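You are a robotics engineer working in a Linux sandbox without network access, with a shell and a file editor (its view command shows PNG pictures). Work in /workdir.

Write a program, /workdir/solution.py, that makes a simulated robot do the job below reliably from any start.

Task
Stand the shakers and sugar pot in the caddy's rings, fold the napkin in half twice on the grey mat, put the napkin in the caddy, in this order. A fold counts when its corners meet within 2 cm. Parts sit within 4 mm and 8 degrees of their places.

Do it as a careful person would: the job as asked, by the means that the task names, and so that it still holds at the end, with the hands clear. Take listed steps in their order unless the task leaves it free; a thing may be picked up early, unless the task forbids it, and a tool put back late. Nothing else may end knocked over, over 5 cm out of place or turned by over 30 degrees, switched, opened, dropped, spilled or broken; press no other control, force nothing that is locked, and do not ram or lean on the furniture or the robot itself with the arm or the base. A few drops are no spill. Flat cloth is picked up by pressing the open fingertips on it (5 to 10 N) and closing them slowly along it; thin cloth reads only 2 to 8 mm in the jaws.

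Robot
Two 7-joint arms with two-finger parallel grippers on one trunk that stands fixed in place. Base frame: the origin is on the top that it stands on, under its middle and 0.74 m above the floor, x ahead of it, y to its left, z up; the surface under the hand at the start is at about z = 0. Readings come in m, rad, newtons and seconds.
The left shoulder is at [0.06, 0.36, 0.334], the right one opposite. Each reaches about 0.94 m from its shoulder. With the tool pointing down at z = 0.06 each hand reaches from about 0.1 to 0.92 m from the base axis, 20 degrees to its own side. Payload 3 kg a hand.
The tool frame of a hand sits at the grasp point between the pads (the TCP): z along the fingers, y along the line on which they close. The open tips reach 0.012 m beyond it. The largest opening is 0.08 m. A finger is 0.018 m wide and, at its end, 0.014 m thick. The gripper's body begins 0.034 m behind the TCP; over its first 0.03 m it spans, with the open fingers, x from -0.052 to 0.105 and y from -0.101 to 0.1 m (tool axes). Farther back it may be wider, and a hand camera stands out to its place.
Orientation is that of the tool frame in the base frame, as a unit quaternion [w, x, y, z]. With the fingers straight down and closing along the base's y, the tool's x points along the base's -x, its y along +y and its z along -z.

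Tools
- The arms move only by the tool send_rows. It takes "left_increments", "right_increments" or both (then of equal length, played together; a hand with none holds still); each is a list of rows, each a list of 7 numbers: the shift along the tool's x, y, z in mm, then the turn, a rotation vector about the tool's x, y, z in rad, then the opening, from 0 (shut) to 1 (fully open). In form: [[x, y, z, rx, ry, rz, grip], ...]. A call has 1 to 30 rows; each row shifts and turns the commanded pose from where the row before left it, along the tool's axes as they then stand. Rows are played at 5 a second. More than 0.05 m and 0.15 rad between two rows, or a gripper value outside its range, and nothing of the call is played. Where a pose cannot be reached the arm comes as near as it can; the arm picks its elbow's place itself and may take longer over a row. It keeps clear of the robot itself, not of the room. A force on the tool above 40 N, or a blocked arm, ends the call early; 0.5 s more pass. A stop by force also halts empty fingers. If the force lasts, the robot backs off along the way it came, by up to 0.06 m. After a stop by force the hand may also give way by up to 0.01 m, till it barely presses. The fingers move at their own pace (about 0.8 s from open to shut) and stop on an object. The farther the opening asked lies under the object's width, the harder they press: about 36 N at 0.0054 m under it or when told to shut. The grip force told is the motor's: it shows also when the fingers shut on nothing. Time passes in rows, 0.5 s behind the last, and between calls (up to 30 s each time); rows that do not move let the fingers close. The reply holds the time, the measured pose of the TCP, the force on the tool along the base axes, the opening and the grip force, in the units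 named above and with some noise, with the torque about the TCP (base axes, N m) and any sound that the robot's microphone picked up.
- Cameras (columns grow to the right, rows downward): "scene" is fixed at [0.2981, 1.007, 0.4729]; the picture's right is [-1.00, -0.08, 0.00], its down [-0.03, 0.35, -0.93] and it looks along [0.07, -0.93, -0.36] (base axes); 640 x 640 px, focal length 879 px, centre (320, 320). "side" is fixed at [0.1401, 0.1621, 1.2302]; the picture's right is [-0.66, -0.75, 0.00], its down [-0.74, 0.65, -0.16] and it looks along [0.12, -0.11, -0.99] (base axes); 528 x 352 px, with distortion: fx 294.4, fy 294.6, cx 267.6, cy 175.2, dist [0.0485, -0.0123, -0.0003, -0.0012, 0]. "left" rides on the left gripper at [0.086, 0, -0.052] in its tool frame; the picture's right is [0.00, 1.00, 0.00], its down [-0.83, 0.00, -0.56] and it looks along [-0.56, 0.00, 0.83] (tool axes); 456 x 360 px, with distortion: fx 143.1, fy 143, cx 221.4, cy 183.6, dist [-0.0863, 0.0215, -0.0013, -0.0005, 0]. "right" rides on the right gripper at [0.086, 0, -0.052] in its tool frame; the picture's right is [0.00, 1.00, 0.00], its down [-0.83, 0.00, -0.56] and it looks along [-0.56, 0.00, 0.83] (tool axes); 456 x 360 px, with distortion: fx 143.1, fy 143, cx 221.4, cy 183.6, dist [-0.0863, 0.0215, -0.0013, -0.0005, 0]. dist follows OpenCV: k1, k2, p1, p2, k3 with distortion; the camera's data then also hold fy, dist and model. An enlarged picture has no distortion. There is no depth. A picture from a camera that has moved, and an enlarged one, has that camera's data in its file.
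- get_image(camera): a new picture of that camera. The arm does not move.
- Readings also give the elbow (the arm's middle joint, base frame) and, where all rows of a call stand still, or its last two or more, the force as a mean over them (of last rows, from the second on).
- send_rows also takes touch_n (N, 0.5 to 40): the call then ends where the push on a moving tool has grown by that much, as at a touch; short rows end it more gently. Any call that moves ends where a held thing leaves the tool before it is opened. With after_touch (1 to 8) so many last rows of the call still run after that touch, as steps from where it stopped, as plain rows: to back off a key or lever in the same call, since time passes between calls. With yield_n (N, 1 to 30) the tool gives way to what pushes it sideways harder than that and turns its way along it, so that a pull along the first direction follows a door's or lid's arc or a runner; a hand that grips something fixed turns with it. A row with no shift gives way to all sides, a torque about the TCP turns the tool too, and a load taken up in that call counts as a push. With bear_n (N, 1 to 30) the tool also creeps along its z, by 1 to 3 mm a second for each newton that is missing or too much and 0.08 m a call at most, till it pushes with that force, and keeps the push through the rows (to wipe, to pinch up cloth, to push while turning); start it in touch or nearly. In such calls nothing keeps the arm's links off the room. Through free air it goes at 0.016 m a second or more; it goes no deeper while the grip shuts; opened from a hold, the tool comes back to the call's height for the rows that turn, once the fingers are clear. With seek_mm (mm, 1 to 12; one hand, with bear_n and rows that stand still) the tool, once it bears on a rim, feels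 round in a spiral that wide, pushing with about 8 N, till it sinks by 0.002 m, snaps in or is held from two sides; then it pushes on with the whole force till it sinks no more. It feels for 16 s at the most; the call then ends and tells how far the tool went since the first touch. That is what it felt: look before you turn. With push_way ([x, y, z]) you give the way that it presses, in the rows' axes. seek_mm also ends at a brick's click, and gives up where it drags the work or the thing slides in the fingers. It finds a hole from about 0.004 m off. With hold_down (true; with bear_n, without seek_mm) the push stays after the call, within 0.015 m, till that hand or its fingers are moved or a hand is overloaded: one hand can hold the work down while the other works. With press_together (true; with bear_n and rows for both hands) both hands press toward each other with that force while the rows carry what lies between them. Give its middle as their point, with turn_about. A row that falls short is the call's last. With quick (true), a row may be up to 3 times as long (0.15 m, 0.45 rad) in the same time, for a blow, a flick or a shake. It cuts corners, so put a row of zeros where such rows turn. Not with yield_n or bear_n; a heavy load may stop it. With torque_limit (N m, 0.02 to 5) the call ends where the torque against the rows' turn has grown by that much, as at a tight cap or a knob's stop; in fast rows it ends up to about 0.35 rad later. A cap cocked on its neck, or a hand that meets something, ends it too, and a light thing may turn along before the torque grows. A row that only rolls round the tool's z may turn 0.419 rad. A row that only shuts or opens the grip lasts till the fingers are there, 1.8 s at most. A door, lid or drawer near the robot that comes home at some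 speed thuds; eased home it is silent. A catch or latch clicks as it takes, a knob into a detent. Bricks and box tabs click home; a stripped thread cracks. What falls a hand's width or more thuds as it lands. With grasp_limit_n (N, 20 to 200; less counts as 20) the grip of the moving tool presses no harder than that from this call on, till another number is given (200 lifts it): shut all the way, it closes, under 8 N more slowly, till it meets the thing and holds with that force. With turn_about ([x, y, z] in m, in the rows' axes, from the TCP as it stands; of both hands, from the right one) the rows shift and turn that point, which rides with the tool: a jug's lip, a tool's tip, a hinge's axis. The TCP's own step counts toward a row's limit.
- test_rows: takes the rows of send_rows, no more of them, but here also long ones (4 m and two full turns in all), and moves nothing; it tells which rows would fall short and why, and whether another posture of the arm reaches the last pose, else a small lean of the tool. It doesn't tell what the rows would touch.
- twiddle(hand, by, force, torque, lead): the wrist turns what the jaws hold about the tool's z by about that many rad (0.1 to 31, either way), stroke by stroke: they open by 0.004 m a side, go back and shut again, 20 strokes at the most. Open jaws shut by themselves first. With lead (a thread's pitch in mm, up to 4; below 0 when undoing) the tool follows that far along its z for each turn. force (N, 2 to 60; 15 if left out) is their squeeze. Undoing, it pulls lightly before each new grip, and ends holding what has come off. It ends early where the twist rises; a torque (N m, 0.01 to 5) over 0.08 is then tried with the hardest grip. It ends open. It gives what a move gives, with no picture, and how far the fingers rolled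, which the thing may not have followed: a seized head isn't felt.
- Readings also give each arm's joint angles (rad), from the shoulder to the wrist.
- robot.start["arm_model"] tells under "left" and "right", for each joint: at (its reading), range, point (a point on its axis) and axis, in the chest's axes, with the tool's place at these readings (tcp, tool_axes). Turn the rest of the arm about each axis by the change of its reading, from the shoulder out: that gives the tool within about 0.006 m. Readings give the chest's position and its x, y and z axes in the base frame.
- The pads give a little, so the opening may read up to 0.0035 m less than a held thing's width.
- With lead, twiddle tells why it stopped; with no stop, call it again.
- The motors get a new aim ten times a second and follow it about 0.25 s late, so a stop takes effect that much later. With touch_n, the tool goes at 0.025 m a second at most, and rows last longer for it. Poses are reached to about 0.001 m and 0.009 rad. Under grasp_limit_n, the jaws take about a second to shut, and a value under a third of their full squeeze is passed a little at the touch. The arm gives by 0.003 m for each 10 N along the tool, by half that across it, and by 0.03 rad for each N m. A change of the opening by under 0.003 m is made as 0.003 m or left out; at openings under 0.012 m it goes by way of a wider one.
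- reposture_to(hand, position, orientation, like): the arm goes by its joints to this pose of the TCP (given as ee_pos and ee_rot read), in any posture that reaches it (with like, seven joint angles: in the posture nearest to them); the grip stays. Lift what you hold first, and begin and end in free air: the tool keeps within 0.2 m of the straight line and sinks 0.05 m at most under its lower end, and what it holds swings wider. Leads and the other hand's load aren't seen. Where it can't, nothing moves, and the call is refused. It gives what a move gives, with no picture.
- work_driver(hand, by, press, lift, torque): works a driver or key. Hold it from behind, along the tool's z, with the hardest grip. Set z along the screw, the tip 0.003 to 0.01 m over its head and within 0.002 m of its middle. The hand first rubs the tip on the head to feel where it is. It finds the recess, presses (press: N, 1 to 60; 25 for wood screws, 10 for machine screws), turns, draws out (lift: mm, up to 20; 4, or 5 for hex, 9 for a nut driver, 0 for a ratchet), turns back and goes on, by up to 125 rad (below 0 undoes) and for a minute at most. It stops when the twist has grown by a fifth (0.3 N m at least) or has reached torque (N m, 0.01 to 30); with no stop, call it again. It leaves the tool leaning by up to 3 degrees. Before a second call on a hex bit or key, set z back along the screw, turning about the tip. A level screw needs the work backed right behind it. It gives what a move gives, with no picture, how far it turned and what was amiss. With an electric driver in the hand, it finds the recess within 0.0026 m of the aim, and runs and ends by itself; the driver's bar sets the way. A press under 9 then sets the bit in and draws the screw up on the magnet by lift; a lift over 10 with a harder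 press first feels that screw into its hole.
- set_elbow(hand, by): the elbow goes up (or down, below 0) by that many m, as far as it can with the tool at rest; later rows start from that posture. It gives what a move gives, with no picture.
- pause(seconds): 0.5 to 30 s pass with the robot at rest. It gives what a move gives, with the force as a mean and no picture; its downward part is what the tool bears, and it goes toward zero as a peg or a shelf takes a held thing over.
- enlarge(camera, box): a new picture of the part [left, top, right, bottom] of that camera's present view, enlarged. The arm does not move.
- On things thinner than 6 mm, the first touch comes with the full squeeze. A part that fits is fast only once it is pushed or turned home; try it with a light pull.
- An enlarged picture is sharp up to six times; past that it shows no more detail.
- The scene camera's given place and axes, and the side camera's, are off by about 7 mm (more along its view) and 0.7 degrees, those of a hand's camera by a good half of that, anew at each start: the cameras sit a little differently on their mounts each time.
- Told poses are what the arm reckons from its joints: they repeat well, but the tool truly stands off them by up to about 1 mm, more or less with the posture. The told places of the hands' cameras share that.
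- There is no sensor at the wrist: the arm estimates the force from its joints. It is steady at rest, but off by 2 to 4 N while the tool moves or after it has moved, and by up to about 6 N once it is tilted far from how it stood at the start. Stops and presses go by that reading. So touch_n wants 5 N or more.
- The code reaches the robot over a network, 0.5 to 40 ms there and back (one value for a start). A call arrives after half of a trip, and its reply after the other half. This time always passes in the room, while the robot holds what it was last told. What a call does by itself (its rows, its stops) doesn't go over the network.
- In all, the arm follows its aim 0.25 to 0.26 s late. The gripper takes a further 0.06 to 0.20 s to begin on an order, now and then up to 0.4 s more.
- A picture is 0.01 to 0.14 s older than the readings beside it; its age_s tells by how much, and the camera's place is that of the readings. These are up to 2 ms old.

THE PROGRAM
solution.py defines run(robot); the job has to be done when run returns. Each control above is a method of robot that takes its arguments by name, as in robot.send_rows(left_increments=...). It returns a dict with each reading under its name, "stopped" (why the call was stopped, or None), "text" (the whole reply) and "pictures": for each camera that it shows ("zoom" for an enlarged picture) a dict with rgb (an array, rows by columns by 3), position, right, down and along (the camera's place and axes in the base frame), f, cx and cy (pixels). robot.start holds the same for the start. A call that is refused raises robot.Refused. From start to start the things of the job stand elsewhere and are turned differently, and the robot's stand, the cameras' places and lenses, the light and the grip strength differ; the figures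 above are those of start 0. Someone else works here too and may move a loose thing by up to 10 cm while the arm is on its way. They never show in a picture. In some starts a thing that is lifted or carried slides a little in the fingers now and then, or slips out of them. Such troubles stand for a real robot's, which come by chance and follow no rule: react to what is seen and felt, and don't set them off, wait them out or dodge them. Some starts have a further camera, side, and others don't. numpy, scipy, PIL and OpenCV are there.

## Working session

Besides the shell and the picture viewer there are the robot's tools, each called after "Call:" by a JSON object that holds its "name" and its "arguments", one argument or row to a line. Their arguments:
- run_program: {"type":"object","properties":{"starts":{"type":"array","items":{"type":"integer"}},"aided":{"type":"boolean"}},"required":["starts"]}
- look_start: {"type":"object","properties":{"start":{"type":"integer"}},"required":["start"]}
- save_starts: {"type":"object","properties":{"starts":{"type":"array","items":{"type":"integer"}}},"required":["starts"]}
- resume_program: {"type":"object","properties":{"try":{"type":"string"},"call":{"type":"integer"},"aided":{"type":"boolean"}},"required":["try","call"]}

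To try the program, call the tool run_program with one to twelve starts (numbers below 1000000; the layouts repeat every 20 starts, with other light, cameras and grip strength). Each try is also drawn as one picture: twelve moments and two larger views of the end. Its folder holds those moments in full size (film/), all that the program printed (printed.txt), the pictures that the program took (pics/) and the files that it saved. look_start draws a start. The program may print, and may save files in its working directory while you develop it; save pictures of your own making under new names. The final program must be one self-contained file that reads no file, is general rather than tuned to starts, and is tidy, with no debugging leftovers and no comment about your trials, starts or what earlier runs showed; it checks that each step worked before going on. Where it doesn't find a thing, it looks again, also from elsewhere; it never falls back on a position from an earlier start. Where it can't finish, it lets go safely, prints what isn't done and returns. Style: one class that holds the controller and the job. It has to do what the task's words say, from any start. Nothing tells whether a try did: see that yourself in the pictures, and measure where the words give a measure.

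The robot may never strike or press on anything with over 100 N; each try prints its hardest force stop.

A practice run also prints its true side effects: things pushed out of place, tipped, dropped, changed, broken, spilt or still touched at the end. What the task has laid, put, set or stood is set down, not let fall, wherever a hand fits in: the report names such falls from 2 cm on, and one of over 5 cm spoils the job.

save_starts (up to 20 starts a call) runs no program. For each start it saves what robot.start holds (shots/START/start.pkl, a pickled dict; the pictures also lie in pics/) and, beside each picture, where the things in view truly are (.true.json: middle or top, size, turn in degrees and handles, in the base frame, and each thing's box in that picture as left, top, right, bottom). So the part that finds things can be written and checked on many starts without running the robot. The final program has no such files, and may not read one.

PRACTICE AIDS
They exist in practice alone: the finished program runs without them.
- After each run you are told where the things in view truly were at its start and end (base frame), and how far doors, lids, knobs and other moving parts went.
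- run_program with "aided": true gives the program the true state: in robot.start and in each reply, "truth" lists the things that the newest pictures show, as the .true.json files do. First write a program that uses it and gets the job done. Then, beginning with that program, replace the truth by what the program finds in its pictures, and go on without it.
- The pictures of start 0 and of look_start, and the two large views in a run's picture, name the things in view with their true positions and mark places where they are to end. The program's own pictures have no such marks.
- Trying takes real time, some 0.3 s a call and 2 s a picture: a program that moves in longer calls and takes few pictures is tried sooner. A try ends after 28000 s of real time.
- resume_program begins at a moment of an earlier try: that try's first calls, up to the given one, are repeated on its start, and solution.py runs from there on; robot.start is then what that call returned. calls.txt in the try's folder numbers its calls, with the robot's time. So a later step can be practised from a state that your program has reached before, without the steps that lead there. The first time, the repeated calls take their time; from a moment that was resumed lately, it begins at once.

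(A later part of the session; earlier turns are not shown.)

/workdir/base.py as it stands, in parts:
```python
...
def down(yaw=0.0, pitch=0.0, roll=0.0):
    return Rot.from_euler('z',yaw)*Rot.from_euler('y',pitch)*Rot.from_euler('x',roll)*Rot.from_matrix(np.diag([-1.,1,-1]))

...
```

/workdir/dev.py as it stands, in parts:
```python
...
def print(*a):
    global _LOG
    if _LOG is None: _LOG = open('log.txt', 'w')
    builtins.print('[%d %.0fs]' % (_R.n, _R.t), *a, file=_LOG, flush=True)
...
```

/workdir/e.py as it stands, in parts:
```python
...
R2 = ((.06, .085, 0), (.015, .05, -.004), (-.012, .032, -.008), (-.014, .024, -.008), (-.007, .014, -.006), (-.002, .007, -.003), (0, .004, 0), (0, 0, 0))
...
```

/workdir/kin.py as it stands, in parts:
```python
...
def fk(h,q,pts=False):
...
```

Call:
{"name": "run_program", "arguments": {
  "starts": [0,2,3,4,5,6,7,8,9,10,11,12],
  "aided": true
}}

```text
start 0: the program ran to its end; ended at 113 s after 55 calls; force stops 1, the hardest at 40 N; side effects: spring napkin is still touched; picture: runs/106_start0/film.png
truly, at the start (base frame, m): shaker middle [0.137, 0.21, 0.037], turned 102.0 degrees; shaker middle [0.464, 0.287, 0.037], turned 108.0 degrees; sugar pot middle [0.249, 0.316, 0.037], turned 91.0 degrees; napkin middle [0.276, 0.108, 0.014], its own corners [[0.219, 0.187, 0.001], [0.19, 0.031, 0.001], [0.351, 0.022, 0.001], [0.353, 0.205, 0.001]], 30% lying open; grey mat top [0.4, -0.285, 0.0], turned 90.0 degrees; caddy top [0.575, 0.125, 0.005], turned 90.0 degrees; caddy middle [0.544, 0.125, 0.013], turned 90.0 degrees
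truly, at the end (base frame, m): shaker middle [0.137, 0.21, 0.037], turned 102.0 degrees; shaker middle [0.464, 0.287, 0.037], turned 108.0 degrees; sugar pot middle [0.249, 0.316, 0.037], turned 91.0 degrees; napkin middle [0.492, -0.23, 0.003], its own corners [[0.315, -0.381, 0.012], [0.36, -0.052, 0.0], [0.562, -0.067, 0.002], [0.564, -0.359, 0.012]], 76% lying open; grey mat top [0.4, -0.285, 0.0], turned 90.0 degrees; caddy top [0.575, 0.125, 0.005], turned 90.0 degrees; caddy middle [0.544, 0.125, 0.013], turned 90.0 degrees
EXC RuntimeError: stopped in row 14 (right hand): the force on the tool passed its limit at 40 N (the readings are

start 2: the program ran to its end; ended at 372 s after 173 calls; force stops 0; side effects: none; picture: runs/106_start2/film.png
truly, at the start (base frame, m): shaker middle [0.093, 0.122, 0.037], turned 121.0 degrees; shaker middle [0.362, 0.236, 0.037], turned 91.0 degrees; sugar pot middle [0.284, 0.255, 0.037], turned 125.0 degrees; napkin middle [0.276, 0.108, 0.014], its own corners [[0.219, 0.187, 0.001], [0.19, 0.031, 0.001], [0.351, 0.022, 0.001], [0.353, 0.205, 0.001]], 30% lying open; grey mat top [0.4, -0.285, 0.0], turned 90.0 degrees; caddy top [0.575, 0.125, 0.005], turned 90.0 degrees; caddy middle [0.544, 0.125, 0.013], turned 90.0 degrees
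truly, at the end (base frame, m): shaker middle [0.093, 0.122, 0.037], turned 121.0 degrees; shaker middle [0.362, 0.236, 0.037], turned 91.0 degrees; sugar pot middle [0.284, 0.255, 0.037], turned 125.0 degrees; napkin middle [0.532, 0.121, 0.019], its own corners [[0.489, 0.058, 0.007], [0.507, 0.054, 0.006], [0.511, 0.026, 0.006], [0.496, 0.02, 0.006]], 18% lying open; grey mat top [0.4, -0.285, 0.0], turned 90.0 degrees; caddy top [0.575, 0.125, 0.005], turned 90.0 degrees; caddy middle [0.544, 0.125, 0.013], turned 90.0 degrees

start 3: the program ran to its end; ended at 358 s after 174 calls; force stops 4, the hardest at 41 N; side effects: none; picture: runs/106_start3/film.png
truly, at the start (base frame, m): shaker middle [0.132, 0.166, 0.037], turned 78.0 degrees; shaker middle [0.346, 0.255, 0.037], turned 122.0 degrees; sugar pot middle [0.369, 0.358, 0.037], turned 122.0 degrees; napkin middle [0.276, 0.108, 0.014], its own corners [[0.219, 0.187, 0.001], [0.19, 0.031, 0.001], [0.351, 0.022, 0.001], [0.353, 0.205, 0.001]], 30% lying open; grey mat top [0.4, -0.285, 0.0], turned 90.0 degrees; caddy top [0.575, 0.125, 0.005], turned 90.0 degrees; caddy middle [0.544, 0.125, 0.013], turned 90.0 degrees
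truly, at the end (base frame, m): shaker middle [0.132, 0.166, 0.037], turned 78.0 degrees; shaker middle [0.346, 0.255, 0.037], turned 122.0 degrees; sugar pot middle [0.369, 0.358, 0.037], turned 122.0 degrees; napkin middle [0.532, 0.1, 0.018], its own corners [[0.511, 0.125, 0.006], [0.493, 0.094, 0.006], [0.482, 0.093, 0.006], [0.493, 0.017, 0.009]], 18% lying open; grey mat top [0.4, -0.285, 0.0], turned 90.0 degrees; caddy top [0.575, 0.125, 0.005], turned 90.0 degrees; caddy middle [0.544, 0.125, 0.013], turned 90.0 degrees
EXC RuntimeError: an arm fell short of its aim

start 4: the program ran to its end; ended at 377 s after 174 calls; force stops 0; side effects: none; picture: runs/106_start4/film.png
truly, at the start (base frame, m): shaker middle [0.144, 0.21, 0.037], turned 123.0 degrees; shaker middle [0.272, 0.238, 0.037], turned 83.0 degrees; sugar pot middle [0.324, 0.335, 0.037], turned 128.0 degrees; napkin middle [0.276, 0.108, 0.014], its own corners [[0.219, 0.187, 0.001], [0.19, 0.031, 0.001], [0.351, 0.022, 0.001], [0.353, 0.205, 0.001]], 30% lying open; grey mat top [0.4, -0.285, 0.0], turned 90.0 degrees; caddy top [0.575, 0.125, 0.005], turned 90.0 degrees; caddy middle [0.544, 0.125, 0.013], turned 90.0 degrees
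truly, at the end (base frame, m): shaker middle [0.144, 0.21, 0.037], turned 123.0 degrees; shaker middle [0.272, 0.238, 0.037], turned 83.0 degrees; sugar pot middle [0.324, 0.335, 0.037], turned 128.0 degrees; napkin middle [0.499, 0.123, 0.02], its own corners [[0.503, 0.034, 0.006], [0.492, 0.059, 0.006], [0.477, 0.036, 0.006], [0.465, 0.038, 0.044]], 14% lying open; grey mat top [0.4, -0.285, 0.0], turned 90.0 degrees; caddy top [0.575, 0.125, 0.005], turned 90.0 degrees; caddy middle [0.544, 0.125, 0.013], turned 90.0 degrees

start 5: the program ran to its end; ended at 165 s after 81 calls; force stops 0; side effects: none; picture: runs/106_start5/film.png
truly, at the start (base frame, m): shaker middle [0.239, 0.242, 0.037], turned 112.0 degrees; shaker middle [0.349, 0.246, 0.037], turned 105.0 degrees; sugar pot middle [0.331, 0.344, 0.037], turned 70.0 degrees; napkin middle [0.276, 0.108, 0.014], its own corners [[0.219, 0.187, 0.001], [0.19, 0.031, 0.001], [0.351, 0.022, 0.001], [0.353, 0.205, 0.001]], 30% lying open; grey mat top [0.4, -0.285, 0.0], turned 90.0 degrees; caddy top [0.575, 0.125, 0.005], turned 90.0 degrees; caddy middle [0.544, 0.125, 0.013], turned 90.0 degrees
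truly, at the end (base frame, m): shaker middle [0.239, 0.242, 0.037], turned 112.0 degrees; shaker middle [0.349, 0.246, 0.037], turned 105.0 degrees; sugar pot middle [0.331, 0.344, 0.037], turned 70.0 degrees; napkin middle [0.461, -0.448, 0.007], its own corners [[0.287, -0.299, 0.011], [0.532, -0.382, 0.002], [0.603, -0.482, 0.005], [0.425, -0.504, 0.001]], 52% lying open; grey mat top [0.4, -0.285, 0.0], turned 90.0 degrees; caddy top [0.575, 0.125, 0.005], turned 90.0 degrees; folded purple t-shirt middle [0.541, -0.694, 0.052], turned -90.0 degrees; folded purple t-shirt middle [0.547, -0.7, 0.031], turned -89.0 degrees; folded purple t-shirt middle [0.55, -0.695, 0.01], turned -91.0 degrees; pink t-shirt middle [0.287, -0.716, 0.033], its own corners (two of the hem, then the upper outer ends) [[0.271, -0.763, 0.001], [0.274, -0.698, 0.001], [0.27, -0.63, 0.001], [0.326, -0.78, 0.001]], the middle of its top edge [0.284, -0.672, 0.04], 18% lying open
EXC RuntimeError: the napkin isn't folded and in the caddy

start 6: the program ran to its end; ended at 376 s after 180 calls; force stops 7, the hardest at 54 N; side effects: none; picture: runs/106_start6/film.png
truly, at the start (base frame, m): shaker middle [0.125, 0.162, 0.037], turned 93.0 degrees; shaker middle [0.314, 0.233, 0.037], turned 103.0 degrees; sugar pot middle [0.402, 0.348, 0.037], turned 111.0 degrees; napkin middle [0.276, 0.108, 0.014], its own corners [[0.219, 0.187, 0.001], [0.19, 0.031, 0.001], [0.351, 0.022, 0.001], [0.353, 0.205, 0.001]], 30% lying open; grey mat top [0.4, -0.285, 0.0], turned 90.0 degrees; caddy top [0.575, 0.125, 0.005], turned 90.0 degrees; caddy middle [0.544, 0.125, 0.013], turned 90.0 degrees
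truly, at the end (base frame, m): shaker middle [0.125, 0.162, 0.037], turned 93.0 degrees; shaker middle [0.314, 0.233, 0.037], turned 103.0 degrees; sugar pot middle [0.402, 0.348, 0.037], turned 111.0 degrees; napkin middle [0.507, 0.104, 0.018], its own corners [[0.467, 0.04, 0.006], [0.465, 0.049, 0.006], [0.464, 0.035, 0.006], [0.463, 0.039, 0.007]], 16% lying open; grey mat top [0.4, -0.285, 0.0], turned 90.0 degrees; caddy top [0.575, 0.125, 0.005], turned 90.0 degrees; caddy middle [0.544, 0.125, 0.013], turned 90.0 degrees

start 7: the program ran to its end; ended at 262 s after 126 calls; force stops 0; side effects: none; picture: runs/106_start7/film.png
truly, at the start (base frame, m): shaker middle [0.125, 0.198, 0.037], turned 65.0 degrees; shaker middle [0.417, 0.291, 0.037], turned 123.0 degrees; sugar pot middle [0.284, 0.267, 0.037], turned 100.0 degrees; napkin middle [0.276, 0.108, 0.014], its own corners [[0.219, 0.187, 0.001], [0.19, 0.031, 0.001], [0.351, 0.022, 0.001], [0.353, 0.205, 0.001]], 30% lying open; grey mat top [0.4, -0.285, 0.0], turned 90.0 degrees; caddy top [0.575, 0.125, 0.005], turned 90.0 degrees; caddy middle [0.544, 0.125, 0.013], turned 90.0 degrees
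truly, at the end (base frame, m): shaker middle [0.125, 0.198, 0.037], turned 65.0 degrees; shaker middle [0.417, 0.291, 0.037], turned 123.0 degrees; sugar pot middle [0.284, 0.267, 0.037], turned 100.0 degrees; napkin middle [0.487, -0.214, 0.004], its own corners [[0.412, -0.301, 0.001], [0.414, -0.285, 0.001], [0.417, -0.299, 0.015], [0.408, -0.301, 0.01]], 27% lying open; grey mat top [0.4, -0.285, 0.0], turned 90.0 degrees; caddy top [0.575, 0.125, 0.005], turned 90.0 degrees; caddy middle [0.544, 0.125, 0.013], turned 90.0 degrees
EXC RuntimeError: the napkin isn't folded and in the caddy

start 8: the program ran to its end; ended at 370 s after 174 calls; force stops 0; side effects: none; picture: runs/106_start8/film.png
truly, at the start (base frame, m): shaker middle [0.129, 0.158, 0.037], turned 82.0 degrees; shaker middle [0.294, 0.255, 0.037], turned 126.0 degrees; sugar pot middle [0.411, 0.356, 0.037], turned 107.0 degrees; napkin middle [0.276, 0.108, 0.014], its own corners [[0.219, 0.187, 0.001], [0.19, 0.031, 0.001], [0.351, 0.022, 0.001], [0.353, 0.205, 0.001]], 30% lying open; grey mat top [0.4, -0.285, 0.0], turned 90.0 degrees; caddy top [0.575, 0.125, 0.005], turned 90.0 degrees; caddy middle [0.544, 0.125, 0.013], turned 90.0 degrees
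truly, at the end (base frame, m): shaker middle [0.129, 0.158, 0.037], turned 82.0 degrees; shaker middle [0.294, 0.255, 0.037], turned 126.0 degrees; sugar pot middle [0.411, 0.356, 0.037], turned 107.0 degrees; napkin middle [0.521, 0.122, 0.019], its own corners [[0.503, 0.055, 0.007], [0.496, 0.06, 0.006], [0.479, 0.049, 0.006], [0.482, 0.035, 0.006]], 17% lying open; grey mat top [0.4, -0.285, 0.0], turned 90.0 degrees; caddy top [0.575, 0.125, 0.005], turned 90.0 degrees; caddy middle [0.544, 0.125, 0.013], turned 90.0 degrees

start 9: the program ran to its end; ended at 370 s after 177 calls; force stops 5, the hardest at 51 N; side effects: none; picture: runs/106_start9/film.png
truly, at the start (base frame, m): shaker middle [0.17, 0.244, 0.037], turned 77.0 degrees; shaker middle [0.234, 0.257, 0.037], turned 87.0 degrees; sugar pot middle [0.266, 0.326, 0.037], turned 115.0 degrees; napkin middle [0.276, 0.108, 0.014], its own corners [[0.219, 0.187, 0.001], [0.19, 0.031, 0.001], [0.351, 0.022, 0.001], [0.353, 0.205, 0.001]], 30% lying open; grey mat top [0.4, -0.285, 0.0], turned 90.0 degrees; caddy top [0.575, 0.125, 0.005], turned 90.0 degrees; caddy middle [0.544, 0.125, 0.013], turned 90.0 degrees
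truly, at the end (base frame, m): shaker middle [0.17, 0.244, 0.037], turned 77.0 degrees; shaker middle [0.234, 0.257, 0.037], turned 87.0 degrees; sugar pot middle [0.266, 0.326, 0.037], turned 115.0 degrees; napkin middle [0.515, 0.114, 0.018], its own corners [[0.585, 0.174, 0.008], [0.496, 0.093, 0.009], [0.52, 0.103, 0.006], [0.513, 0.034, 0.006]], 16% lying open; grey mat top [0.4, -0.285, 0.0], turned 90.0 degrees; caddy top [0.575, 0.125, 0.005], turned 90.0 degrees; caddy middle [0.544, 0.125, 0.013], turned 90.0 degrees

start 10: the program ran to its end; ended at 153 s after 75 calls; force stops 0; side effects: spring napkin is still touched; picture: runs/106_start10/film.png
truly, at the start (base frame, m): shaker middle [0.123, 0.161, 0.037], turned 78.0 degrees; shaker middle [0.363, 0.246, 0.037], turned 99.0 degrees; sugar pot middle [0.377, 0.341, 0.037], turned 104.0 degrees; napkin middle [0.276, 0.108, 0.014], its own corners [[0.219, 0.187, 0.001], [0.19, 0.031, 0.001], [0.351, 0.022, 0.001], [0.353, 0.205, 0.001]], 30% lying open; grey mat top [0.4, -0.285, 0.0], turned 90.0 degrees; caddy top [0.575, 0.125, 0.005], turned 90.0 degrees; caddy middle [0.544, 0.125, 0.013], turned 90.0 degrees
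truly, at the end (base frame, m): shaker middle [0.123, 0.161, 0.037], turned 78.0 degrees; shaker middle [0.363, 0.246, 0.037], turned 99.0 degrees; sugar pot middle [0.377, 0.341, 0.037], turned 104.0 degrees; napkin middle [0.48, -0.17, 0.026], its own corners [[0.328, -0.261, 0.124], [0.36, -0.016, 0.004], [0.584, -0.029, 0.001], [0.562, -0.284, 0.029]], 52% lying open; grey mat top [0.4, -0.285, 0.0], turned 90.0 degrees; caddy top [0.575, 0.125, 0.005], turned 90.0 degrees; caddy middle [0.544, 0.125, 0.013], turned 90.0 degrees; folded purple t-shirt middle [0.541, -0.694, 0.052], turned -90.0 degrees; folded purple t-shirt middle [0.55, -0.696, 0.01], turned -91.0 degrees; folded purple t-shirt middle [0.547, -0.7, 0.031], turned -89.0 degrees
EXC RuntimeError: stopped in row 17 (left hand): the arm was blocked (arm near the other arm); the commanded pose

start 11: the program ran to its end; ended at 372 s after 173 calls; force stops 0; side effects: none; picture: runs/106_start11/film.png
truly, at the start (base frame, m): shaker middle [0.244, 0.311, 0.037], turned 69.0 degrees; shaker middle [0.311, 0.247, 0.037], turned 105.0 degrees; sugar pot middle [0.321, 0.332, 0.037], turned 118.0 degrees; napkin middle [0.276, 0.108, 0.014], its own corners [[0.219, 0.187, 0.001], [0.19, 0.031, 0.001], [0.351, 0.022, 0.001], [0.353, 0.205, 0.001]], 30% lying open; grey mat top [0.4, -0.285, 0.0], turned 90.0 degrees; caddy top [0.575, 0.125, 0.005], turned 90.0 degrees; caddy middle [0.544, 0.125, 0.013], turned 90.0 degrees
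truly, at the end (base frame, m): shaker middle [0.244, 0.311, 0.037], turned 69.0 degrees; shaker middle [0.311, 0.247, 0.037], turned 105.0 degrees; sugar pot middle [0.321, 0.332, 0.037], turned 118.0 degrees; napkin middle [0.494, 0.126, 0.025], its own corners [[0.484, 0.152, 0.033], [0.531, 0.076, 0.019], [0.494, 0.038, 0.006], [0.483, 0.047, 0.006]], 14% lying open; grey mat top [0.4, -0.285, 0.0], turned 90.0 degrees; caddy top [0.575, 0.125, 0.005], turned 90.0 degrees; caddy middle [0.544, 0.125, 0.013], turned 90.0 degrees

start 12: the program ran to its end; ended at 369 s after 176 calls; force stops 3, the hardest at 41 N; side effects: none; picture: runs/106_start12/film.png
truly, at the start (base frame, m): shaker middle [0.131, 0.253, 0.037], turned 100.0 degrees; shaker middle [0.294, 0.264, 0.037], turned 99.0 degrees; sugar pot middle [0.385, 0.342, 0.037], turned 108.0 degrees; napkin middle [0.276, 0.108, 0.014], its own corners [[0.219, 0.187, 0.001], [0.19, 0.031, 0.001], [0.351, 0.022, 0.001], [0.353, 0.205, 0.001]], 30% lying open; grey mat top [0.4, -0.285, 0.0], turned 90.0 degrees; caddy top [0.575, 0.125, 0.005], turned 90.0 degrees; caddy middle [0.544, 0.125, 0.013], turned 90.0 degrees
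truly, at the end (base frame, m): shaker middle [0.131, 0.253, 0.037], turned 100.0 degrees; shaker middle [0.294, 0.264, 0.037], turned 99.0 degrees; sugar pot middle [0.385, 0.342, 0.037], turned 108.0 degrees; napkin middle [0.516, 0.13, 0.015], its own corners [[0.475, 0.05, 0.006], [0.463, 0.05, 0.006], [0.464, 0.037, 0.007], [0.481, 0.031, 0.015]], 19% lying open; grey mat top [0.4, -0.285, 0.0], turned 90.0 degrees; caddy top [0.575, 0.125, 0.005], turned 90.0 degrees; caddy middle [0.544, 0.125, 0.013], turned 90.0 degrees
```

```bash
cd /workdir; python3 s9.py 106; python3 st.py 106 | cut -c1-110; for s in 0 5 7 10; do echo == $s; grep -v "pic \|K \|tcp" runs/106_start$s/log.txt | grep "open\|Trouble\|STOP\|free" | cut -c1-210 | tail -9; done
```

```text
106_start0 0 no fold
106_start4 0 (2 -10)(-2 14)(-6 -2)(6 -3) 24
      w4/4 d(1 -2)(-1 5)(0 1)(1 -5) z12 -> 31
      w4/3 d(-5 2)(0 0)(4 -1)(1 0) z5 -> 29
      w6/4 d(4 0)(-2 0)(2 1)(-4 -1) z10 -> 29
      sq d(17 2)(12 -2)(-6 -5)(-23 5) z44 -> 53
106_start7 0 no fold
106_start10 0 no fold
106_start2 1 (-2 -2)(0 8)(-4 -2)(6 -4) 12
      w6/5 d(0 2)(6 4)(-4 -2)(-2 -4) z7 -> 20
      w5/5 d(-12 6)(-4 4)(5 -4)(11 -5) z5 -> 34
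      w6/4 d(2 -1)(-4 -2)(10 -1)(-8 3) z7 -> 23
      sq d(0 14)(8 2)(3 -4)(-12 -10) z7 -> 38
106_start5 1 no fold
106_start8 1 (0 -4)(0 6)(-4 -3)(5 0) 10
      w8/6 d(-4 3)(-2 4)(2 0)(4 -6) z8 -> 18
      w8/4 d(-1 0)(-2 1)(-3 -2)(7 1) z3 -> 24
      w7/4 d(7 1)(4 -2)(-1 -1)(-9 2) z9 -> 16
      sq d(11 5)(6 1)(-4 5)(-14 -12) z7 -> 29
106_start11 1 (-11 -12)(-11 2)(-17 -8)(39 19) 62
      w3/2 d(40 100)(48 -14)(-54 -39)(-32 -46) z5 -> 168
      w5/2 d(-52 0)(2 9)(33 -16)(17 6) z9 -> 151
      w5/3 d(27 1)(0 10)(20 8)(-48 -19) z24 -> 146
      sq d(-18 -15)(-6 -9)(14 15)(9 9) z33 -> 117
106_start3 2 (0 -2)(1 6)(-6 -4)(5 0) 14
      T T T w5/2 T d(21 44)(7 11)(-9 10)(-18 -64) z1 -> 111
      w8/4 d(-20 -5)(-4 -2)(8 2)(18 4) z12 -> 97
      w8/3 d(8 -5)(8 1)(2 2)(-18 3) z15 -> 91 sq
106_start6 2 (1 -1)(2 9)(-7 -4)(4 -4) 16
      T T T w2/0 T T T T w4/4 d(8 -3)(3 1)(-1 0)(-9 2) z11 -> 19
      w4/6 d(0 0)(2 0)(6 1)(-8 -1) z4 -> 24
      w4/5 d(-6 -2)(-6 -1)(2 -1)(12 3) z13 -> 15
      sq d(0 5)(0 -1)(0 -2)(0 -2) z7 -> 14
106_start9 2 (0 -3)(1 7)(-5 -3)(4 0) 14
      T T T w4/2 T d(21 87)(-2 -7)(7 14)(-25 -93) z13 -> 182
      T w6/2 d(50 -17)(-10 6)(-28 -5)(-14 16) z1 -> 178
      w5/2 d(-38 -3)(-9 -11)(14 1)(32 13) z21 -> 132
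      sq d(23 10)(-13 -2)(3 -4)(-13 -2) z9 -> 157
106_start12 2 (0 -2)(2 6)(-4 -4)(4 0) 12
      T T T w4/5 d(-2 2)(-6 2)(2 0)(6 -2) z2 -> 16
      w5/7 d(4 0)(3 0)(3 0)(-11 -1) z2 -> 11
      w7/8 d(-3 0)(0 0)(1 1)(3 0) z11 -> 10
      sq d(6 9)(-7 1)(-8 -2)(8 -8) z15 -> 27
0 0: n4 T1  stopped in row 14 (right hand): the force on the tool passe
2 1: n4 F1(3 5 -3)(0 -3 6) |(2 9 1)(-3 -1 1)(7 -2 3) 12 |(2 9 1)(-3 -1 1)(7 -2 3) 12 |(8 11 1)(-6 -4 3)(6 -7 6
3 2: n4 F1(3 4 -3)(0 -7 5) |(1 8 1)(-6 -2 8)(5 2 12) 14 |(1 8 1)(-6 -2 8)(5 2 12) 14 |(-13 -25 0)(-36 -36 0)(-
4 0: n4 F1(-2 18 -4)(-5 0 10) |(-4 24 -1)(-9 8 8)(3 7 14) 24 |(-4 24 -1)(-9 8 8)(3 7 14) 24 |(-6 31 -1)(-10 11
5 1: n7
6 2: n4 F1(1 8 -2)(0 -5 7) |(1 10 1)(-8 -3 7)(3 -3 4) 16 |(1 10 1)(-8 -3 7)(3 -3 4) 16 |(-4 14 0)(-17 0 0)(-14
7 0: n6 F1(-2 -11 12)(-5 -2 2)
8 1: n4 F1(2 5 -4)(0 -7 6) |(0 10 1)(-4 1 5)(5 4 6) 10 |(0 10 1)(-4 1 5)(5 4 6) 10 |(2 11 1)(1 -2 6)(12 -5 3) 
9 2: n4 F1(3 6 -5)(0 -7 6) |(1 10 1)(-5 0 10)(4 3 10) 14 |(1 10 1)(-5 0 10)(4 3 10) 14 |(-22 -84 1)(-19 -73 0)
10 0: n6 T1  stopped in row 17 (left hand): the arm was blocked (arm nea
11 1: n4 F1(2 10 -4)(-2 -3 3) |(0 14 -2)(-6 4 3)(50 31 4) 62 |(0 14 -2)(-6 4 3)(50 31 4) 62 |(8 -100 4)(-100 -
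12 2: n4 F1(3 6 -3)(-1 -7 6) |(2 8 1)(-4 -1 7)(4 3 5) 12 |(2 8 1)(-4 -1 7)(4 3 5) 12 |(-1 8 0)(0 -3 0)(13 -1 1
== 0
[21 36s] open 0.29 False [([192, 33], np.float64(0.61)), ([255, 3], np.float64(0.2)), ([383, 29], np.float64(0.56)), ([375, 142], np.float64(0.24)), ([353, 202], np.float64(0.75)), ([166, 184], np.float64(0.55)
[27 50s] open 0.75 False [([250, -403], np.float64(0.83)), ([544, -425], np.float64(0.83)), ([252, -86], np.float64(0.66)), ([494, -120], 0.0)]
[34 67s] open 0.78 False [([281, -364], np.float64(0.86)), ([568, -399], np.float64(0.82)), ([318, -33], np.float64(0.79)), ([569, -97], 0.0)]
[52 105s] open 0.74 False [([326, -400], np.float64(0.77)), ([572, -414], np.float64(0.45)), ([605, -363], np.float64(0.45)), ([626, -90], np.float64(0.64)), ([369, -69], np.float64(0.75))]
[55 113s] STOP [([-2.0, -0.0, 2.0], [0.644, -0.09, 0.014], 0.0, [-0.14, 0.96, 0.63, 1.68, -0.64, 0.83, 0.9])]
[55 113s] Trouble: stopped in row 14 (right hand): the force on the tool passed its limit at 40 N (the readings are from after the stop); the commanded pose is now the measured one
== 5
[22 37s] open 0.29 False [([192, 32], np.float64(0.58)), ([255, 2], np.float64(0.19)), ([382, 28], np.float64(0.58)), ([375, 140], np.float64(0.24)), ([353, 201], np.float64(0.69)), ([167, 183], np.float64(0.7)
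[28 51s] open 0.77 False [([252, -412], np.float64(0.88)), ([545, -427], np.float64(0.89)), ([254, -84], np.float64(0.65)), ([495, -118], 0.0)]
[35 68s] open 0.8 False [([281, -361], np.float64(0.77)), ([566, -401], np.float64(0.89)), ([318, -27], np.float64(0.74)), ([562, -85], 0.0)]
[53 107s] open 0.78 False [([315, -382], np.float64(0.76)), ([541, -388], np.float64(0.15)), ([646, -74], np.float64(0.85)), ([353, -48], np.float64(0.77))]
[60 118s] open 0.79 False [([291, -401], np.float64(0.76)), ([519, -447], np.float64(0.31)), ([665, -143], np.float64(0.87)), ([379, -78], np.float64(0.87))]
[69 132s] open 0.66 False [([196, -336], np.float64(0.72)), ([323, -525], np.float64(0.19)), ([552, -464], np.float64(0.53)), ([556, -410], np.float64(0.15)), ([499, -200], np.float64(0.6))]
[76 150s] open 0.73 False [([347, -523], np.float64(0.19)), ([616, -439], np.float64(0.59)), ([521, -168], np.float64(0.77)), ([231, -324], np.float64(0.72))]
== 7
[21 36s] open 0.29 False [([190, 30], np.float64(0.49)), ([381, 27], np.float64(0.59)), ([373, 140], np.float64(0.23)), ([351, 200], np.float64(0.71)), ([164, 182], np.float64(0.61))]
[27 50s] open 0.76 False [([250, -407], np.float64(0.82)), ([547, -429], np.float64(0.82)), ([251, -85], np.float64(0.67)), ([488, -115], 0.0)]
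[34 67s] open 0.8 False [([274, -355], np.float64(0.83)), ([556, -406], np.float64(0.68)), ([558, -76], np.float64(0.17)), ([317, -21], np.float64(0.64))]
[54 108s] open 0.73 False [([316, -380], np.float64(0.79)), ([560, -376], np.float64(0.5)), ([615, -91], np.float64(0.43)), ([339, -45], np.float64(0.78))]
[61 124s] open 0.8 False [([302, -359], np.float64(0.74)), ([542, -356], np.float64(0.32)), ([663, -80], np.float64(0.82)), ([331, -21], np.float64(0.83))]
[78 163s] open 0.98 True [([272, -377], np.float64(0.91)), ([609, -374], np.float64(0.86)), ([597, -42], np.float64(0.75)), ([263, -49], np.float64(0.58))]
[87 178s] w free left [ 251. -255.] [(array([ 265., -289.]), np.float64(0.71))]
[88 178s] w free right [ 586. -255.] [(array([ 602., -279.]), np.float64(0.81))]
== 10
[21 36s] open 0.29 False [([191, 31], np.float64(0.58)), ([382, 27], np.float64(0.57)), ([375, 140], np.float64(0.25)), ([353, 200], np.float64(0.76)), ([167, 183], np.float64(0.59))]
[27 50s] open 0.75 False [([251, -406], np.float64(0.88)), ([545, -428], np.float64(0.88)), ([256, -86], np.float64(0.83)), ([495, -121], 0.0)]
[34 66s] open 0.77 False [([283, -366], np.float64(0.85)), ([569, -401], np.float64(0.71)), ([319, -34], np.float64(0.6)), ([570, -103], 0.0)]
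[52 103s] open 0.83 False [([305, -382], np.float64(0.73)), ([566, -432], np.float64(0.39)), ([638, -113], np.float64(0.76)), ([387, -53], np.float64(0.85))]
[61 116s] open 0.84 False [([274, -367], np.float64(0.65)), ([550, -450], np.float64(0.25)), ([657, -152], np.float64(0.68)), ([401, -55], np.float64(0.77))]
[67 130s] open 0.5 False [([575, -565], np.float64(0.3)), ([639, -252], np.float64(0.77)), ([333, -387], np.float64(0.79)), ([505, -546], 0.0), ([622, -514], 0.0)]
[75 153s] Trouble: stopped in row 17 (left hand): the arm was blocked (arm near the other arm); the commanded pose is now the measured one
```

```bash
cd /workdir; for s in 3 6 9 12; do echo == $s; grep "STOP\|\] press\|elbow" runs/106_start$s/log.txt | sed 's/np.float64//g' | cut -c1-170 | tail -n +4; done; python3 s4.py 106_start12 106_start6 | cut -c1-120
```

```text
== 3
[111 222s] STOP [([0.0, -2.0, 19.0], [0.452, -0.285, 0.016], 0.0748, [-0.16, 0.4, 0.36, 2.62, 0.82, 0.17, -2.34])]
[112 223s] STOP [([-2.0, 2.0, 24.0], [0.446, -0.285, 0.016], 0.0477, [-0.2, 0.4, 0.41, 2.63, 0.86, 0.15, -2.38])]
[113 224s] STOP [([-1.0, -0.0, 1.0], [0.442, -0.286, 0.018], 0.0479, [-0.2, 0.39, 0.4, 2.64, 0.86, 0.15, -2.37])]
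[113 224s] press [((0.0161), 0.5, 0.372), ((0.018), 1.0, 0.15)]
[121 236s] STOP [([2.0, 1.0, 2.0], [0.465, -0.147, 0.017], 0.0135, [0.06, 1.05, 0.79, 1.86, -1.06, 0.44, -0.12])]
[133 264s] press [((0.016), 7.6, 0.325), ((0.0154), 6.8, -0.03)]
[153 309s] press [((0.0163), 6.4, 0.278), ((0.016), 9.9, 0.03)]
== 6
[110 224s] STOP [([1.0, 2.0, 1.0], [0.452, -0.285, 0.016], 0.0801, [-0.19, 0.4, 0.38, 2.62, 0.82, 0.17, -2.33])]
[111 225s] STOP [([-2.0, 0.0, -4.0], [0.445, -0.287, 0.018], 0.0627, [-0.2, 0.39, 0.4, 2.64, 0.84, 0.16, -2.35])]
[112 226s] STOP [([-0.0, -2.0, 19.0], [0.442, -0.287, 0.016], 0.0482, [-0.22, 0.4, 0.42, 2.64, 0.87, 0.13, -2.37])]
[112 226s] press [((0.017), 0.3, 0.37), ((0.0162), 19.2, 0.129)]
[114 234s] STOP [([3.0, 2.0, -0.0], [0.407, -0.29, 0.016], 0.0062, [-0.52, 0.46, 0.75, 2.72, 1.13, -0.05, -2.67])]
[115 234s] STOP [([0.0, 1.0, 3.0], [0.403, -0.291, 0.017], 0.0039, [-0.57, 0.47, 0.8, 2.73, 1.15, -0.08, -2.7])]
[116 236s] STOP [([-3.0, 3.0, -0.0], [0.399, -0.291, 0.017], 0.0039, [-0.58, 0.47, 0.81, 2.74, 1.15, -0.07, -2.7])]
[116 236s] press [((0.017), -0.3, -0.07)]
[117 236s] STOP [([0.0, 1.0, -0.0], [0.4, -0.291, 0.017], 0.0039, [-0.59, 0.48, 0.81, 2.74, 1.15, -0.08, -2.7])]
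[137 281s] press [((0.0163), 4.9, 0.318), ((0.0159), 9.1, -0.002)]
[157 323s] press [((0.0176), 6.5, 0.291), ((0.0167), 13.7, 0.061)]
== 9
[111 226s] STOP [([-2.0, -3.0, -0.0], [0.452, -0.274, 0.018], 0.0727, [-0.11, 0.4, 0.35, 2.61, 0.85, 0.16, -2.26])]
[112 228s] STOP [([-2.0, -1.0, -0.0], [0.443, -0.275, 0.018], 0.0524, [-0.14, 0.39, 0.39, 2.64, 0.89, 0.13, -2.3])]
[113 228s] STOP [([-1.0, -2.0, 25.0], [0.441, -0.275, 0.016], 0.0441, [-0.17, 0.4, 0.43, 2.64, 0.93, 0.1, -2.34])]
[113 228s] press [((0.017), 0.6, 0.344), ((0.0165), 24.9, 0.098)]
[121 241s] STOP [([-1.0, -2.0, 2.0], [0.463, -0.275, 0.014], 0.0105, [-0.29, 0.45, 0.47, 2.61, 0.56, 0.11, -2.0])]
[133 268s] STOP [([-1.0, -2.0, 1.0], [0.47, -0.261, 0.017], 0.0278, [-0.27, 0.45, 0.48, 2.58, 0.7, 0.14, -2.27])]
[134 270s] press [((0.0177), 12.9, 0.319), ((0.0156), 13.9, 0.035)]
[154 315s] press [((0.0171), 7.6, 0.283), ((0.0156), 10.9, -0.037)]
== 12
[111 226s] STOP [([1.0, 1.0, 4.0], [0.415, -0.283, 0.017], 0.0053, [-0.5, 0.47, 0.75, 2.72, 1.03, -0.09, -2.52])]
[112 227s] STOP [([1.0, 0.0, 1.0], [0.415, -0.283, 0.016], 0.0151, [-0.5, 0.47, 0.75, 2.72, 1.03, -0.09, -2.52])]
[113 228s] STOP [([1.0, 1.0, 1.0], [0.416, -0.283, 0.015], 0.0058, [-0.47, 0.46, 0.72, 2.71, 1.03, -0.07, -2.5])]
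[113 228s] press [((0.0164), 3.5, 0.367), ((0.0154), 0.6, -0.072)]
[133 271s] press [((0.0157), 9.5, 0.319), ((0.0157), 10.4, -0.047)]
[153 316s] press [((0.016), 9.6, 0.361), ((0.0155), 8.1, 0.01)]
106_start6  press [((17.0), 0.3, 0.4), ((16.2), 19.2, 0.1)]  w pinch [2.2, 0.0]  press [((17.0), -0.3, -0.1)]  w pinch [Traceback (most recent call last):
  File "/workdir/s4.py", line 22, in <module>
    print('   %-5s'%t,*[f(K[c]-[T[0],T[1],0 if t not in('air',) else T[2]]) for c in o],'%d'%np.linalg.norm(K[:,None]-K,axis=2).max())
                                ~^^^
TypeError: 'NoneType' object is not subscriptable
```

```bash
cd /workdir; cat > k7.py <<'E'
from kin import *
import sys,glob,re,ast
def jac(h,q):
    p,R=fk(h,q); J=[]
    for i in range(7):
        d=np.zeros(7); d[i]=1e-5; p2,R2=fk(h,q+d); J.append(np.r_[(p2-p)/1e-5,Rot.from_matrix(R2@R.T).as_rotvec()/1e-5])
    return np.array(J).T
if __name__=='__main__':
  for f in sorted(glob.glob('runs/10[3-6]*/log.txt')):
    for l in open(f):
        if '] STOP' in l:
            F,p,w,q=ast.literal_eval(l.split('STOP ')[1])[0]; q=np.array(q); J=jac('right',q); P=np.linalg.pinv(J.T)
            print(f[5:16],p,F[2],q[3:6],np.round(np.linalg.norm(P[:3],axis=1),1),np.round(np.linalg.svd(J)[1][-1],3), np.round(fk('right',q)[1][2],2))
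E
python3 k7.py; sed -n '/^11[01] /p' runs/106_start3/calls.txt | cut -c1-600
```

```text
104_start6/ [0.555, 0.062, 0.022] 3.0 [1.79 1.41 0.85] [4.4 3.6 3.3] 0.18 [-0.27 -0.01 -0.96]
105_start2/ [0.447, -0.273, 0.017] 1.0 [ 2.69  0.54 -0.02] [5.8 3.7 5.5] 0.136 [-0.26  0.01 -0.97]
105_start2/ [0.447, -0.271, 0.016] 27.0 [ 2.69  0.54 -0.03] [5.8 3.6 5.5] 0.137 [-0.26  0.01 -0.97]
105_start2/ [0.444, -0.27, 0.016] 14.0 [ 2.7   0.54 -0.03] [5.8 3.7 5.7] 0.135 [-0.26  0.01 -0.97]
106_start0/ [0.644, -0.09, 0.014] 2.0 [ 1.68 -0.64  0.83] [5.4 3.1 2.9] 0.161 [ 0.11  0.   -0.99]
106_start12 [0.415, -0.283, 0.017] 4.0 [ 2.72  1.03 -0.09] [10.2  3.4  8.4] 0.074 [-0.24 -0.09 -0.97]
106_start12 [0.415, -0.283, 0.016] 1.0 [ 2.72  1.03 -0.09] [10.2  3.4  8.4] 0.074 [-0.24 -0.09 -0.97]
106_start12 [0.416, -0.283, 0.015] 1.0 [ 2.71  1.03 -0.07] [10.2  3.3  8.3] 0.074 [-0.24 -0.08 -0.97]
106_start3/ [0.452, -0.285, 0.016] 19.0 [2.62 0.82 0.17] [6.4 2.9 6. ] 0.116 [-0.26 -0.02 -0.97]
106_start3/ [0.446, -0.285, 0.016] 24.0 [2.63 0.86 0.15] [6.7 3.  6.2] 0.109 [-0.27 -0.03 -0.96]
106_start3/ [0.442, -0.286, 0.018] 1.0 [2.64 0.86 0.15] [6.8 3.  6.3] 0.108 [-0.26 -0.03 -0.97]
106_start3/ [0.465, -0.147, 0.017] 2.0 [ 1.86 -1.06  0.44] [4.6 4.1 3.5] 0.173 [-0.31 -0.   -0.95]
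106_start6/ [0.452, -0.285, 0.016] 1.0 [2.62 0.82 0.17] [6.4 2.9 5.9] 0.117 [-0.27 -0.02 -0.96]
106_start6/ [0.445, -0.287, 0.018] -4.0 [2.64 0.84 0.16] [6.6 2.9 6.1] 0.112 [-0.27 -0.02 -0.96]
106_start6/ [0.442, -0.287, 0.016] 19.0 [2.64 0.87 0.13] [7.  3.  6.4] 0.105 [-0.26 -0.03 -0.97]
106_start6/ [0.407, -0.29, 0.016] -0.0 [ 2.72  1.13 -0.05] [11.3  3.3  9.8] 0.064 [-0.26 -0.08 -0.96]
106_start6/ [0.403, -0.291, 0.017] 3.0 [ 2.73  1.15 -0.08] [11.9  3.5 10.4] 0.06 [-0.26 -0.09 -0.96]
106_start6/ [0.399, -0.291, 0.017] -0.0 [ 2.74  1.15 -0.07] [11.7  3.5 10.3] 0.062 [-0.27 -0.08 -0.96]
106_start6/ [0.4, -0.291, 0.017] -0.0 [ 2.74  1.15 -0.08] [11.8  3.6 10.3] 0.061 [-0.27 -0.08 -0.96]
106_start9/ [0.452, -0.274, 0.018] -0.0 [2.61 0.85 0.16] [6.5 3.  6.2] 0.111 [-0.26 -0.01 -0.97]
106_start9/ [0.443, -0.275, 0.018] -0.0 [2.64 0.89 0.13] [7.1 3.1 6.7] 0.101 [-0.25 -0.02 -0.97]
106_start9/ [0.441, -0.275, 0.016] 25.0 [2.64 0.93 0.1 ] [7.6 3.1 7. ] 0.094 [-0.25 -0.03 -0.97]
106_start9/ [0.463, -0.275, 0.014] 2.0 [2.61 0.56 0.11] [5.6 3.2 4.8] 0.146 [-0.26  0.   -0.97]
106_start9/ [0.47, -0.261, 0.017] 1.0 [2.58 0.7  0.14] [6.  3.1 5. ] 0.134 [-0.29 -0.05 -0.96]
110 219.4 s set_elbow
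111 221.8 s send_rows
```

```bash
cd /workdir; cat > k8.py <<'E'
from k7 import *
for P in ((.37,-.285),(.41,-.285),(.45,-.285),(.41,-.2),(.55,-.29)):
  for yaw,pitch in ((np.pi/2,0),(np.pi/2,-.05),(np.pi/2,-.1),(np.pi/2,-.15),(np.pi/2,-.27),(np.pi,-.27)):
    if (yaw>2)!=(P[0]>.5): continue
    R=down(yaw,pitch); q=np.array([.2,.4,0,2.6,0,.2,-1.4 if yaw<2 else -3])
    for part in np.linspace(0,1,6):
      R=down(yaw,pitch*part)
      def f(x):
        pp,RR=fk('right',x); return np.r_[pp-[*P,.016],.2*Rot.from_matrix(RR@R.T).as_rotvec(),.1*(x[2])]
      q=least_squares(f,q).x
    J=jac('right',q); A=np.linalg.pinv(J.T); C=(J@J.T)[:3,:3]
    print(P,round(yaw,1),pitch,np.round(q,2),np.round(np.linalg.norm(A[:3],axis=1),1),round(np.linalg.svd(J)[1][-1],3),np.round([C[0,0],C[0,2],C[2,2]],2))
E
python3 k8.py
```

```text
(0.37, -0.285) 1.6 0 [ 0.24  0.3   0.    2.9  -0.   -0.06 -1.33] [3.6 4.1 5.9] 0.16 [0.49 0.2  0.13]
(0.37, -0.285) 1.6 -0.05 [ 0.01  0.33  0.    2.86 -0.74 -0.07 -0.81] [ 9.3  3.8 14.3] 0.055 [0.49 0.19 0.12]
(0.37, -0.285) 1.6 -0.1 [-0.07  0.36  0.01  2.83 -0.97 -0.11 -0.66] [13.1  4.4 19.2] 0.04 [0.48 0.18 0.12]
(0.37, -0.285) 1.6 -0.15 [-0.13  0.4   0.01  2.79 -1.22 -0.15 -0.48] [22.2  6.  30. ] 0.025 [0.46 0.16 0.11]
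(0.37, -0.285) 1.6 -0.27 [-0.18  0.51 -0.    2.55 -2.01 -0.29  0.27] [12.2  3.  12.1] 0.054 [0.42 0.12 0.11]
(0.41, -0.285) 1.6 0 [ 0.21  0.33 -0.    2.79  0.    0.02 -1.36] [3.6 3.8 5.2] 0.172 [0.48 0.23 0.17]
(0.41, -0.285) 1.6 -0.05 [ 0.37  0.35 -0.    2.73  0.83  0.06 -2.04] [ 6.9  4.4 11.3] 0.069 [0.44 0.21 0.16]
(0.41, -0.285) 1.6 -0.1 [ 0.37  0.35 -0.    2.7   1.06  0.11 -2.25] [ 7.6  3.9 12. ] 0.066 [0.43 0.21 0.16]
(0.41, -0.285) 1.6 -0.15 [ 0.36  0.35  0.    2.68  1.19  0.15 -2.39] [ 7.3  3.4 11.4] 0.07 [0.43 0.21 0.16]
(0.41, -0.285) 1.6 -0.27 [ 0.29  0.34 -0.    2.66  1.35  0.26 -2.6 ] [6.1 3.  9.2] 0.09 [0.44 0.21 0.16]
(0.45, -0.285) 1.6 0 [ 0.19  0.37  0.    2.68  0.    0.09 -1.38] [3.7 3.5 4.6] 0.193 [0.48 0.26 0.21]
(0.45, -0.285) 1.6 -0.05 [ 0.27  0.38 -0.    2.66  0.49  0.1  -1.79] [4.6 3.8 6.5] 0.119 [0.46 0.25 0.21]
(0.45, -0.285) 1.6 -0.1 [ 0.29  0.38  0.    2.63  0.77  0.14 -2.04] [5.6 3.6 8.1] 0.096 [0.45 0.25 0.2 ]
(0.45, -0.285) 1.6 -0.15 [ 0.29  0.38  0.    2.61  0.94  0.18 -2.21] [6.  3.2 8.5] 0.093 [0.45 0.24 0.2 ]
(0.45, -0.285) 1.6 -0.27 [ 0.25  0.38  0.    2.58  1.17  0.28 -2.46] [5.6 2.8 7.8] 0.105 [0.44 0.24 0.2 ]
(0.41, -0.2) 1.6 0 [ 0.43  0.36 -0.    2.71  0.    0.07 -1.14] [3.7 3.6 4.7] 0.186 [0.47 0.23 0.19]
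(0.41, -0.2) 1.6 -0.05 [ 0.54  0.37 -0.    2.69  0.63  0.07 -1.66] [4.8 4.8 8.1] 0.094 [0.44 0.22 0.19]
(0.41, -0.2) 1.6 -0.1 [ 0.57  0.38  0.    2.65  0.96  0.1  -1.95] [ 6.2  4.9 10.3] 0.075 [0.42 0.21 0.19]
(0.41, -0.2) 1.6 -0.15 [ 0.57  0.38 -0.    2.62  1.16  0.14 -2.15] [ 6.7  4.4 10.6] 0.073 [0.41 0.21 0.19]
(0.41, -0.2) 1.6 -0.27 [ 0.52  0.38 -0.    2.59  1.43  0.24 -2.45] [6.3 3.2 9.1] 0.088 [0.42 0.21 0.18]
(0.55, -0.29) 3.1 -0.27 [ 0.13  0.56 -0.    2.18  0.06  0.68 -3.06] [4.5 2.2 3.2] 0.208 [0.45 0.3  0.31]
```

```bash
cd /workdir; for s in 0 5 10 2 8; do echo == $s; grep "K seen0" runs/106_start$s/log.txt | cut -c1-135 | sed -n 2,4p; done; cat ov.py | head -30
```

```text
== 0
[27 50s] K seen0 [[254, -86, 6], [250, -404, 1], [507, -434, 1], [492, -114, 1]] open 0.76 top 0.026 gaps [318, 320, 240, 259, 430, 378
[34 67s] K seen0 [[316, -29, 1], [280, -366, 1], [528, -398, 1], [556, -79, 1]] open 0.79 top 0.025 gaps [339, 320, 245, 250, 426, 398]
[52 105s] K seen0 [[325, -397, 12], [369, -68, 2], [561, -85, 2], [575, -373, 11]] open 0.74 top 0.025 gaps [332, 288, 251, 193, 391, 3
== 5
[28 51s] K seen0 [[255, -83, 4], [250, -412, 1], [507, -434, 1], [491, -111, 1]] open 0.78 top 0.029 gaps [329, 323, 238, 258, 432, 386
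[35 68s] K seen0 [[316, -25, 1], [278, -361, 1], [527, -399, 1], [558, -75, 1]] open 0.81 top 0.024 gaps [338, 325, 247, 252, 429, 400]
[53 107s] K seen0 [[314, -379, 11], [353, -46, 2], [610, -64, 6], [550, -290, 1]] open 0.79 top 0.016 gaps [335, 234, 252, 258, 432, 31
== 10
[27 50s] K seen0 [[257, -84, 4], [250, -406, 1], [508, -436, 1], [495, -115, 1]] open 0.77 top 0.026 gaps [322, 321, 240, 260, 432, 380
[34 66s] K seen0 [[319, -30, 1], [283, -366, 1], [530, -399, 1], [555, -81, 1]] open 0.8 top 0.026 gaps [338, 319, 241, 249, 425, 394]
[52 103s] K seen0 [[305, -378, 10], [388, -51, 4], [637, -111, 6], [580, -409, 1]] open 0.84 top 0.033 gaps [337, 303, 277, 256, 426, 4
== 2
[27 50s] K seen0 [[252, -87, 5], [250, -411, 1], [507, -434, 1], [518, -114, 2]] open 0.79 top 0.025 gaps [324, 320, 267, 258, 431, 400
[34 67s] K seen0 [[233, -60, 2], [248, -401, 1], [502, -399, 1], [559, -76, 1]] open 0.87 top 0.022 gaps [341, 328, 326, 254, 433, 450]
[51 104s] K seen0 [[271, -370, 12], [286, -42, 1], [619, -43, 1], [608, -373, 11]] open 0.96 top 0.014 gaps [329, 330, 337, 333, 478, 4
== 8
[27 49s] K seen0 [[255, -84, 6], [249, -406, 1], [508, -435, 1], [524, -115, 4]] open 0.79 top 0.025 gaps [322, 320, 271, 261, 433, 400
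[34 66s] K seen0 [[238, -59, 3], [246, -400, 1], [498, -405, 1], [566, -85, 2]] open 0.87 top 0.02 gaps [341, 327, 329, 252, 433, 449]
[51 103s] K seen0 [[276, -374, 12], [293, -45, 1], [627, -50, 1], [612, -379, 12]] open 0.97 top 0.014 gaps [330, 330, 336, 334, 478, 4
from lib import *
import re
# ov.py cols cell tag[:k[:back]],.. runs : top-down views with contrast, grid every 50 mm
cols,cell=int(sys.argv[1]),float(sys.argv[2]); ims=[]
for run in sorted(sum([glob.glob('/workdir/runs/'+a) for a in sys.argv[4:]],[]),key=lambda d:(d[:17],int(d.split('start')[1]))):
    run=run.split('/')[-1]; L=open(f'/workdir/runs/{run}/log.txt').read().split('\n')
    for spec in sys.argv[3].split(','):
        tag,k,back=(spec.split(':')+['-1','1'][len(spec.split(':'))-1:])
        idx=[i for i,l in enumerate(L) if 'K '+tag in l]
        if not idx: continue
        n=[int(re.match(r'\[(\d+)',l).group(1)) for l in L[:idx[int(k)]] if '   pic ' in l][-int(back)]
        v=P(run,n); m=cloth_mask(v); o=outline_of(v,m,0.004); lo,hi=o.min(0)-0.012,o.max(0)+0.012
        im=np.float32(top(v,lo,hi,cell,0.004)); g=np.log(im.mean(2)+5); M=np.float32(sample(np.float32(m),project(v,at(floor_grid(lo,hi,cell),0.004)))>.5)
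        bl=cv2.GaussianBlur(g*M,(0,0),.012/cell)/(cv2.GaussianBlur(M,(0,0),.012/cell)+1e-6); im=np.uint8(np.clip(140+600*(g-bl),0,255)*M); im=np.dstack([im]*3)
        px=lambda p:(int(round((p[1]-lo[1])/cell)),int(round((p[0]-lo[0])/cell)))
        for t in v['picture'].get('truth') or []:
            if t['name']=='napkin':
                for j,p in enumerate(on_plane(v,project(v,np.array(t['own_corners'])),0.004)): cv2.circle(im,px(p),3,[(255,0,255),(255,0,0),(0,0,255),(0,200,0)][j],-1)
        for y in np.arange(-.6,.3,.05):
            for x in np.arange(.1,.7,.05): cv2.circle(im,px((x,y)),1,(0,255,255),-1)
        cv2.putText(im,run[9:]+':%d'%n,(3,12),0,.45,(255,255,0)); ims.append(im)
save(ims,cols)
```

```bash
cd /workdir; python3 ov.py 4 0.0011 seen0:0,seen0:1,seen0:2,seen0:3 106_start0 106_start2
```

```text
(no output)
```

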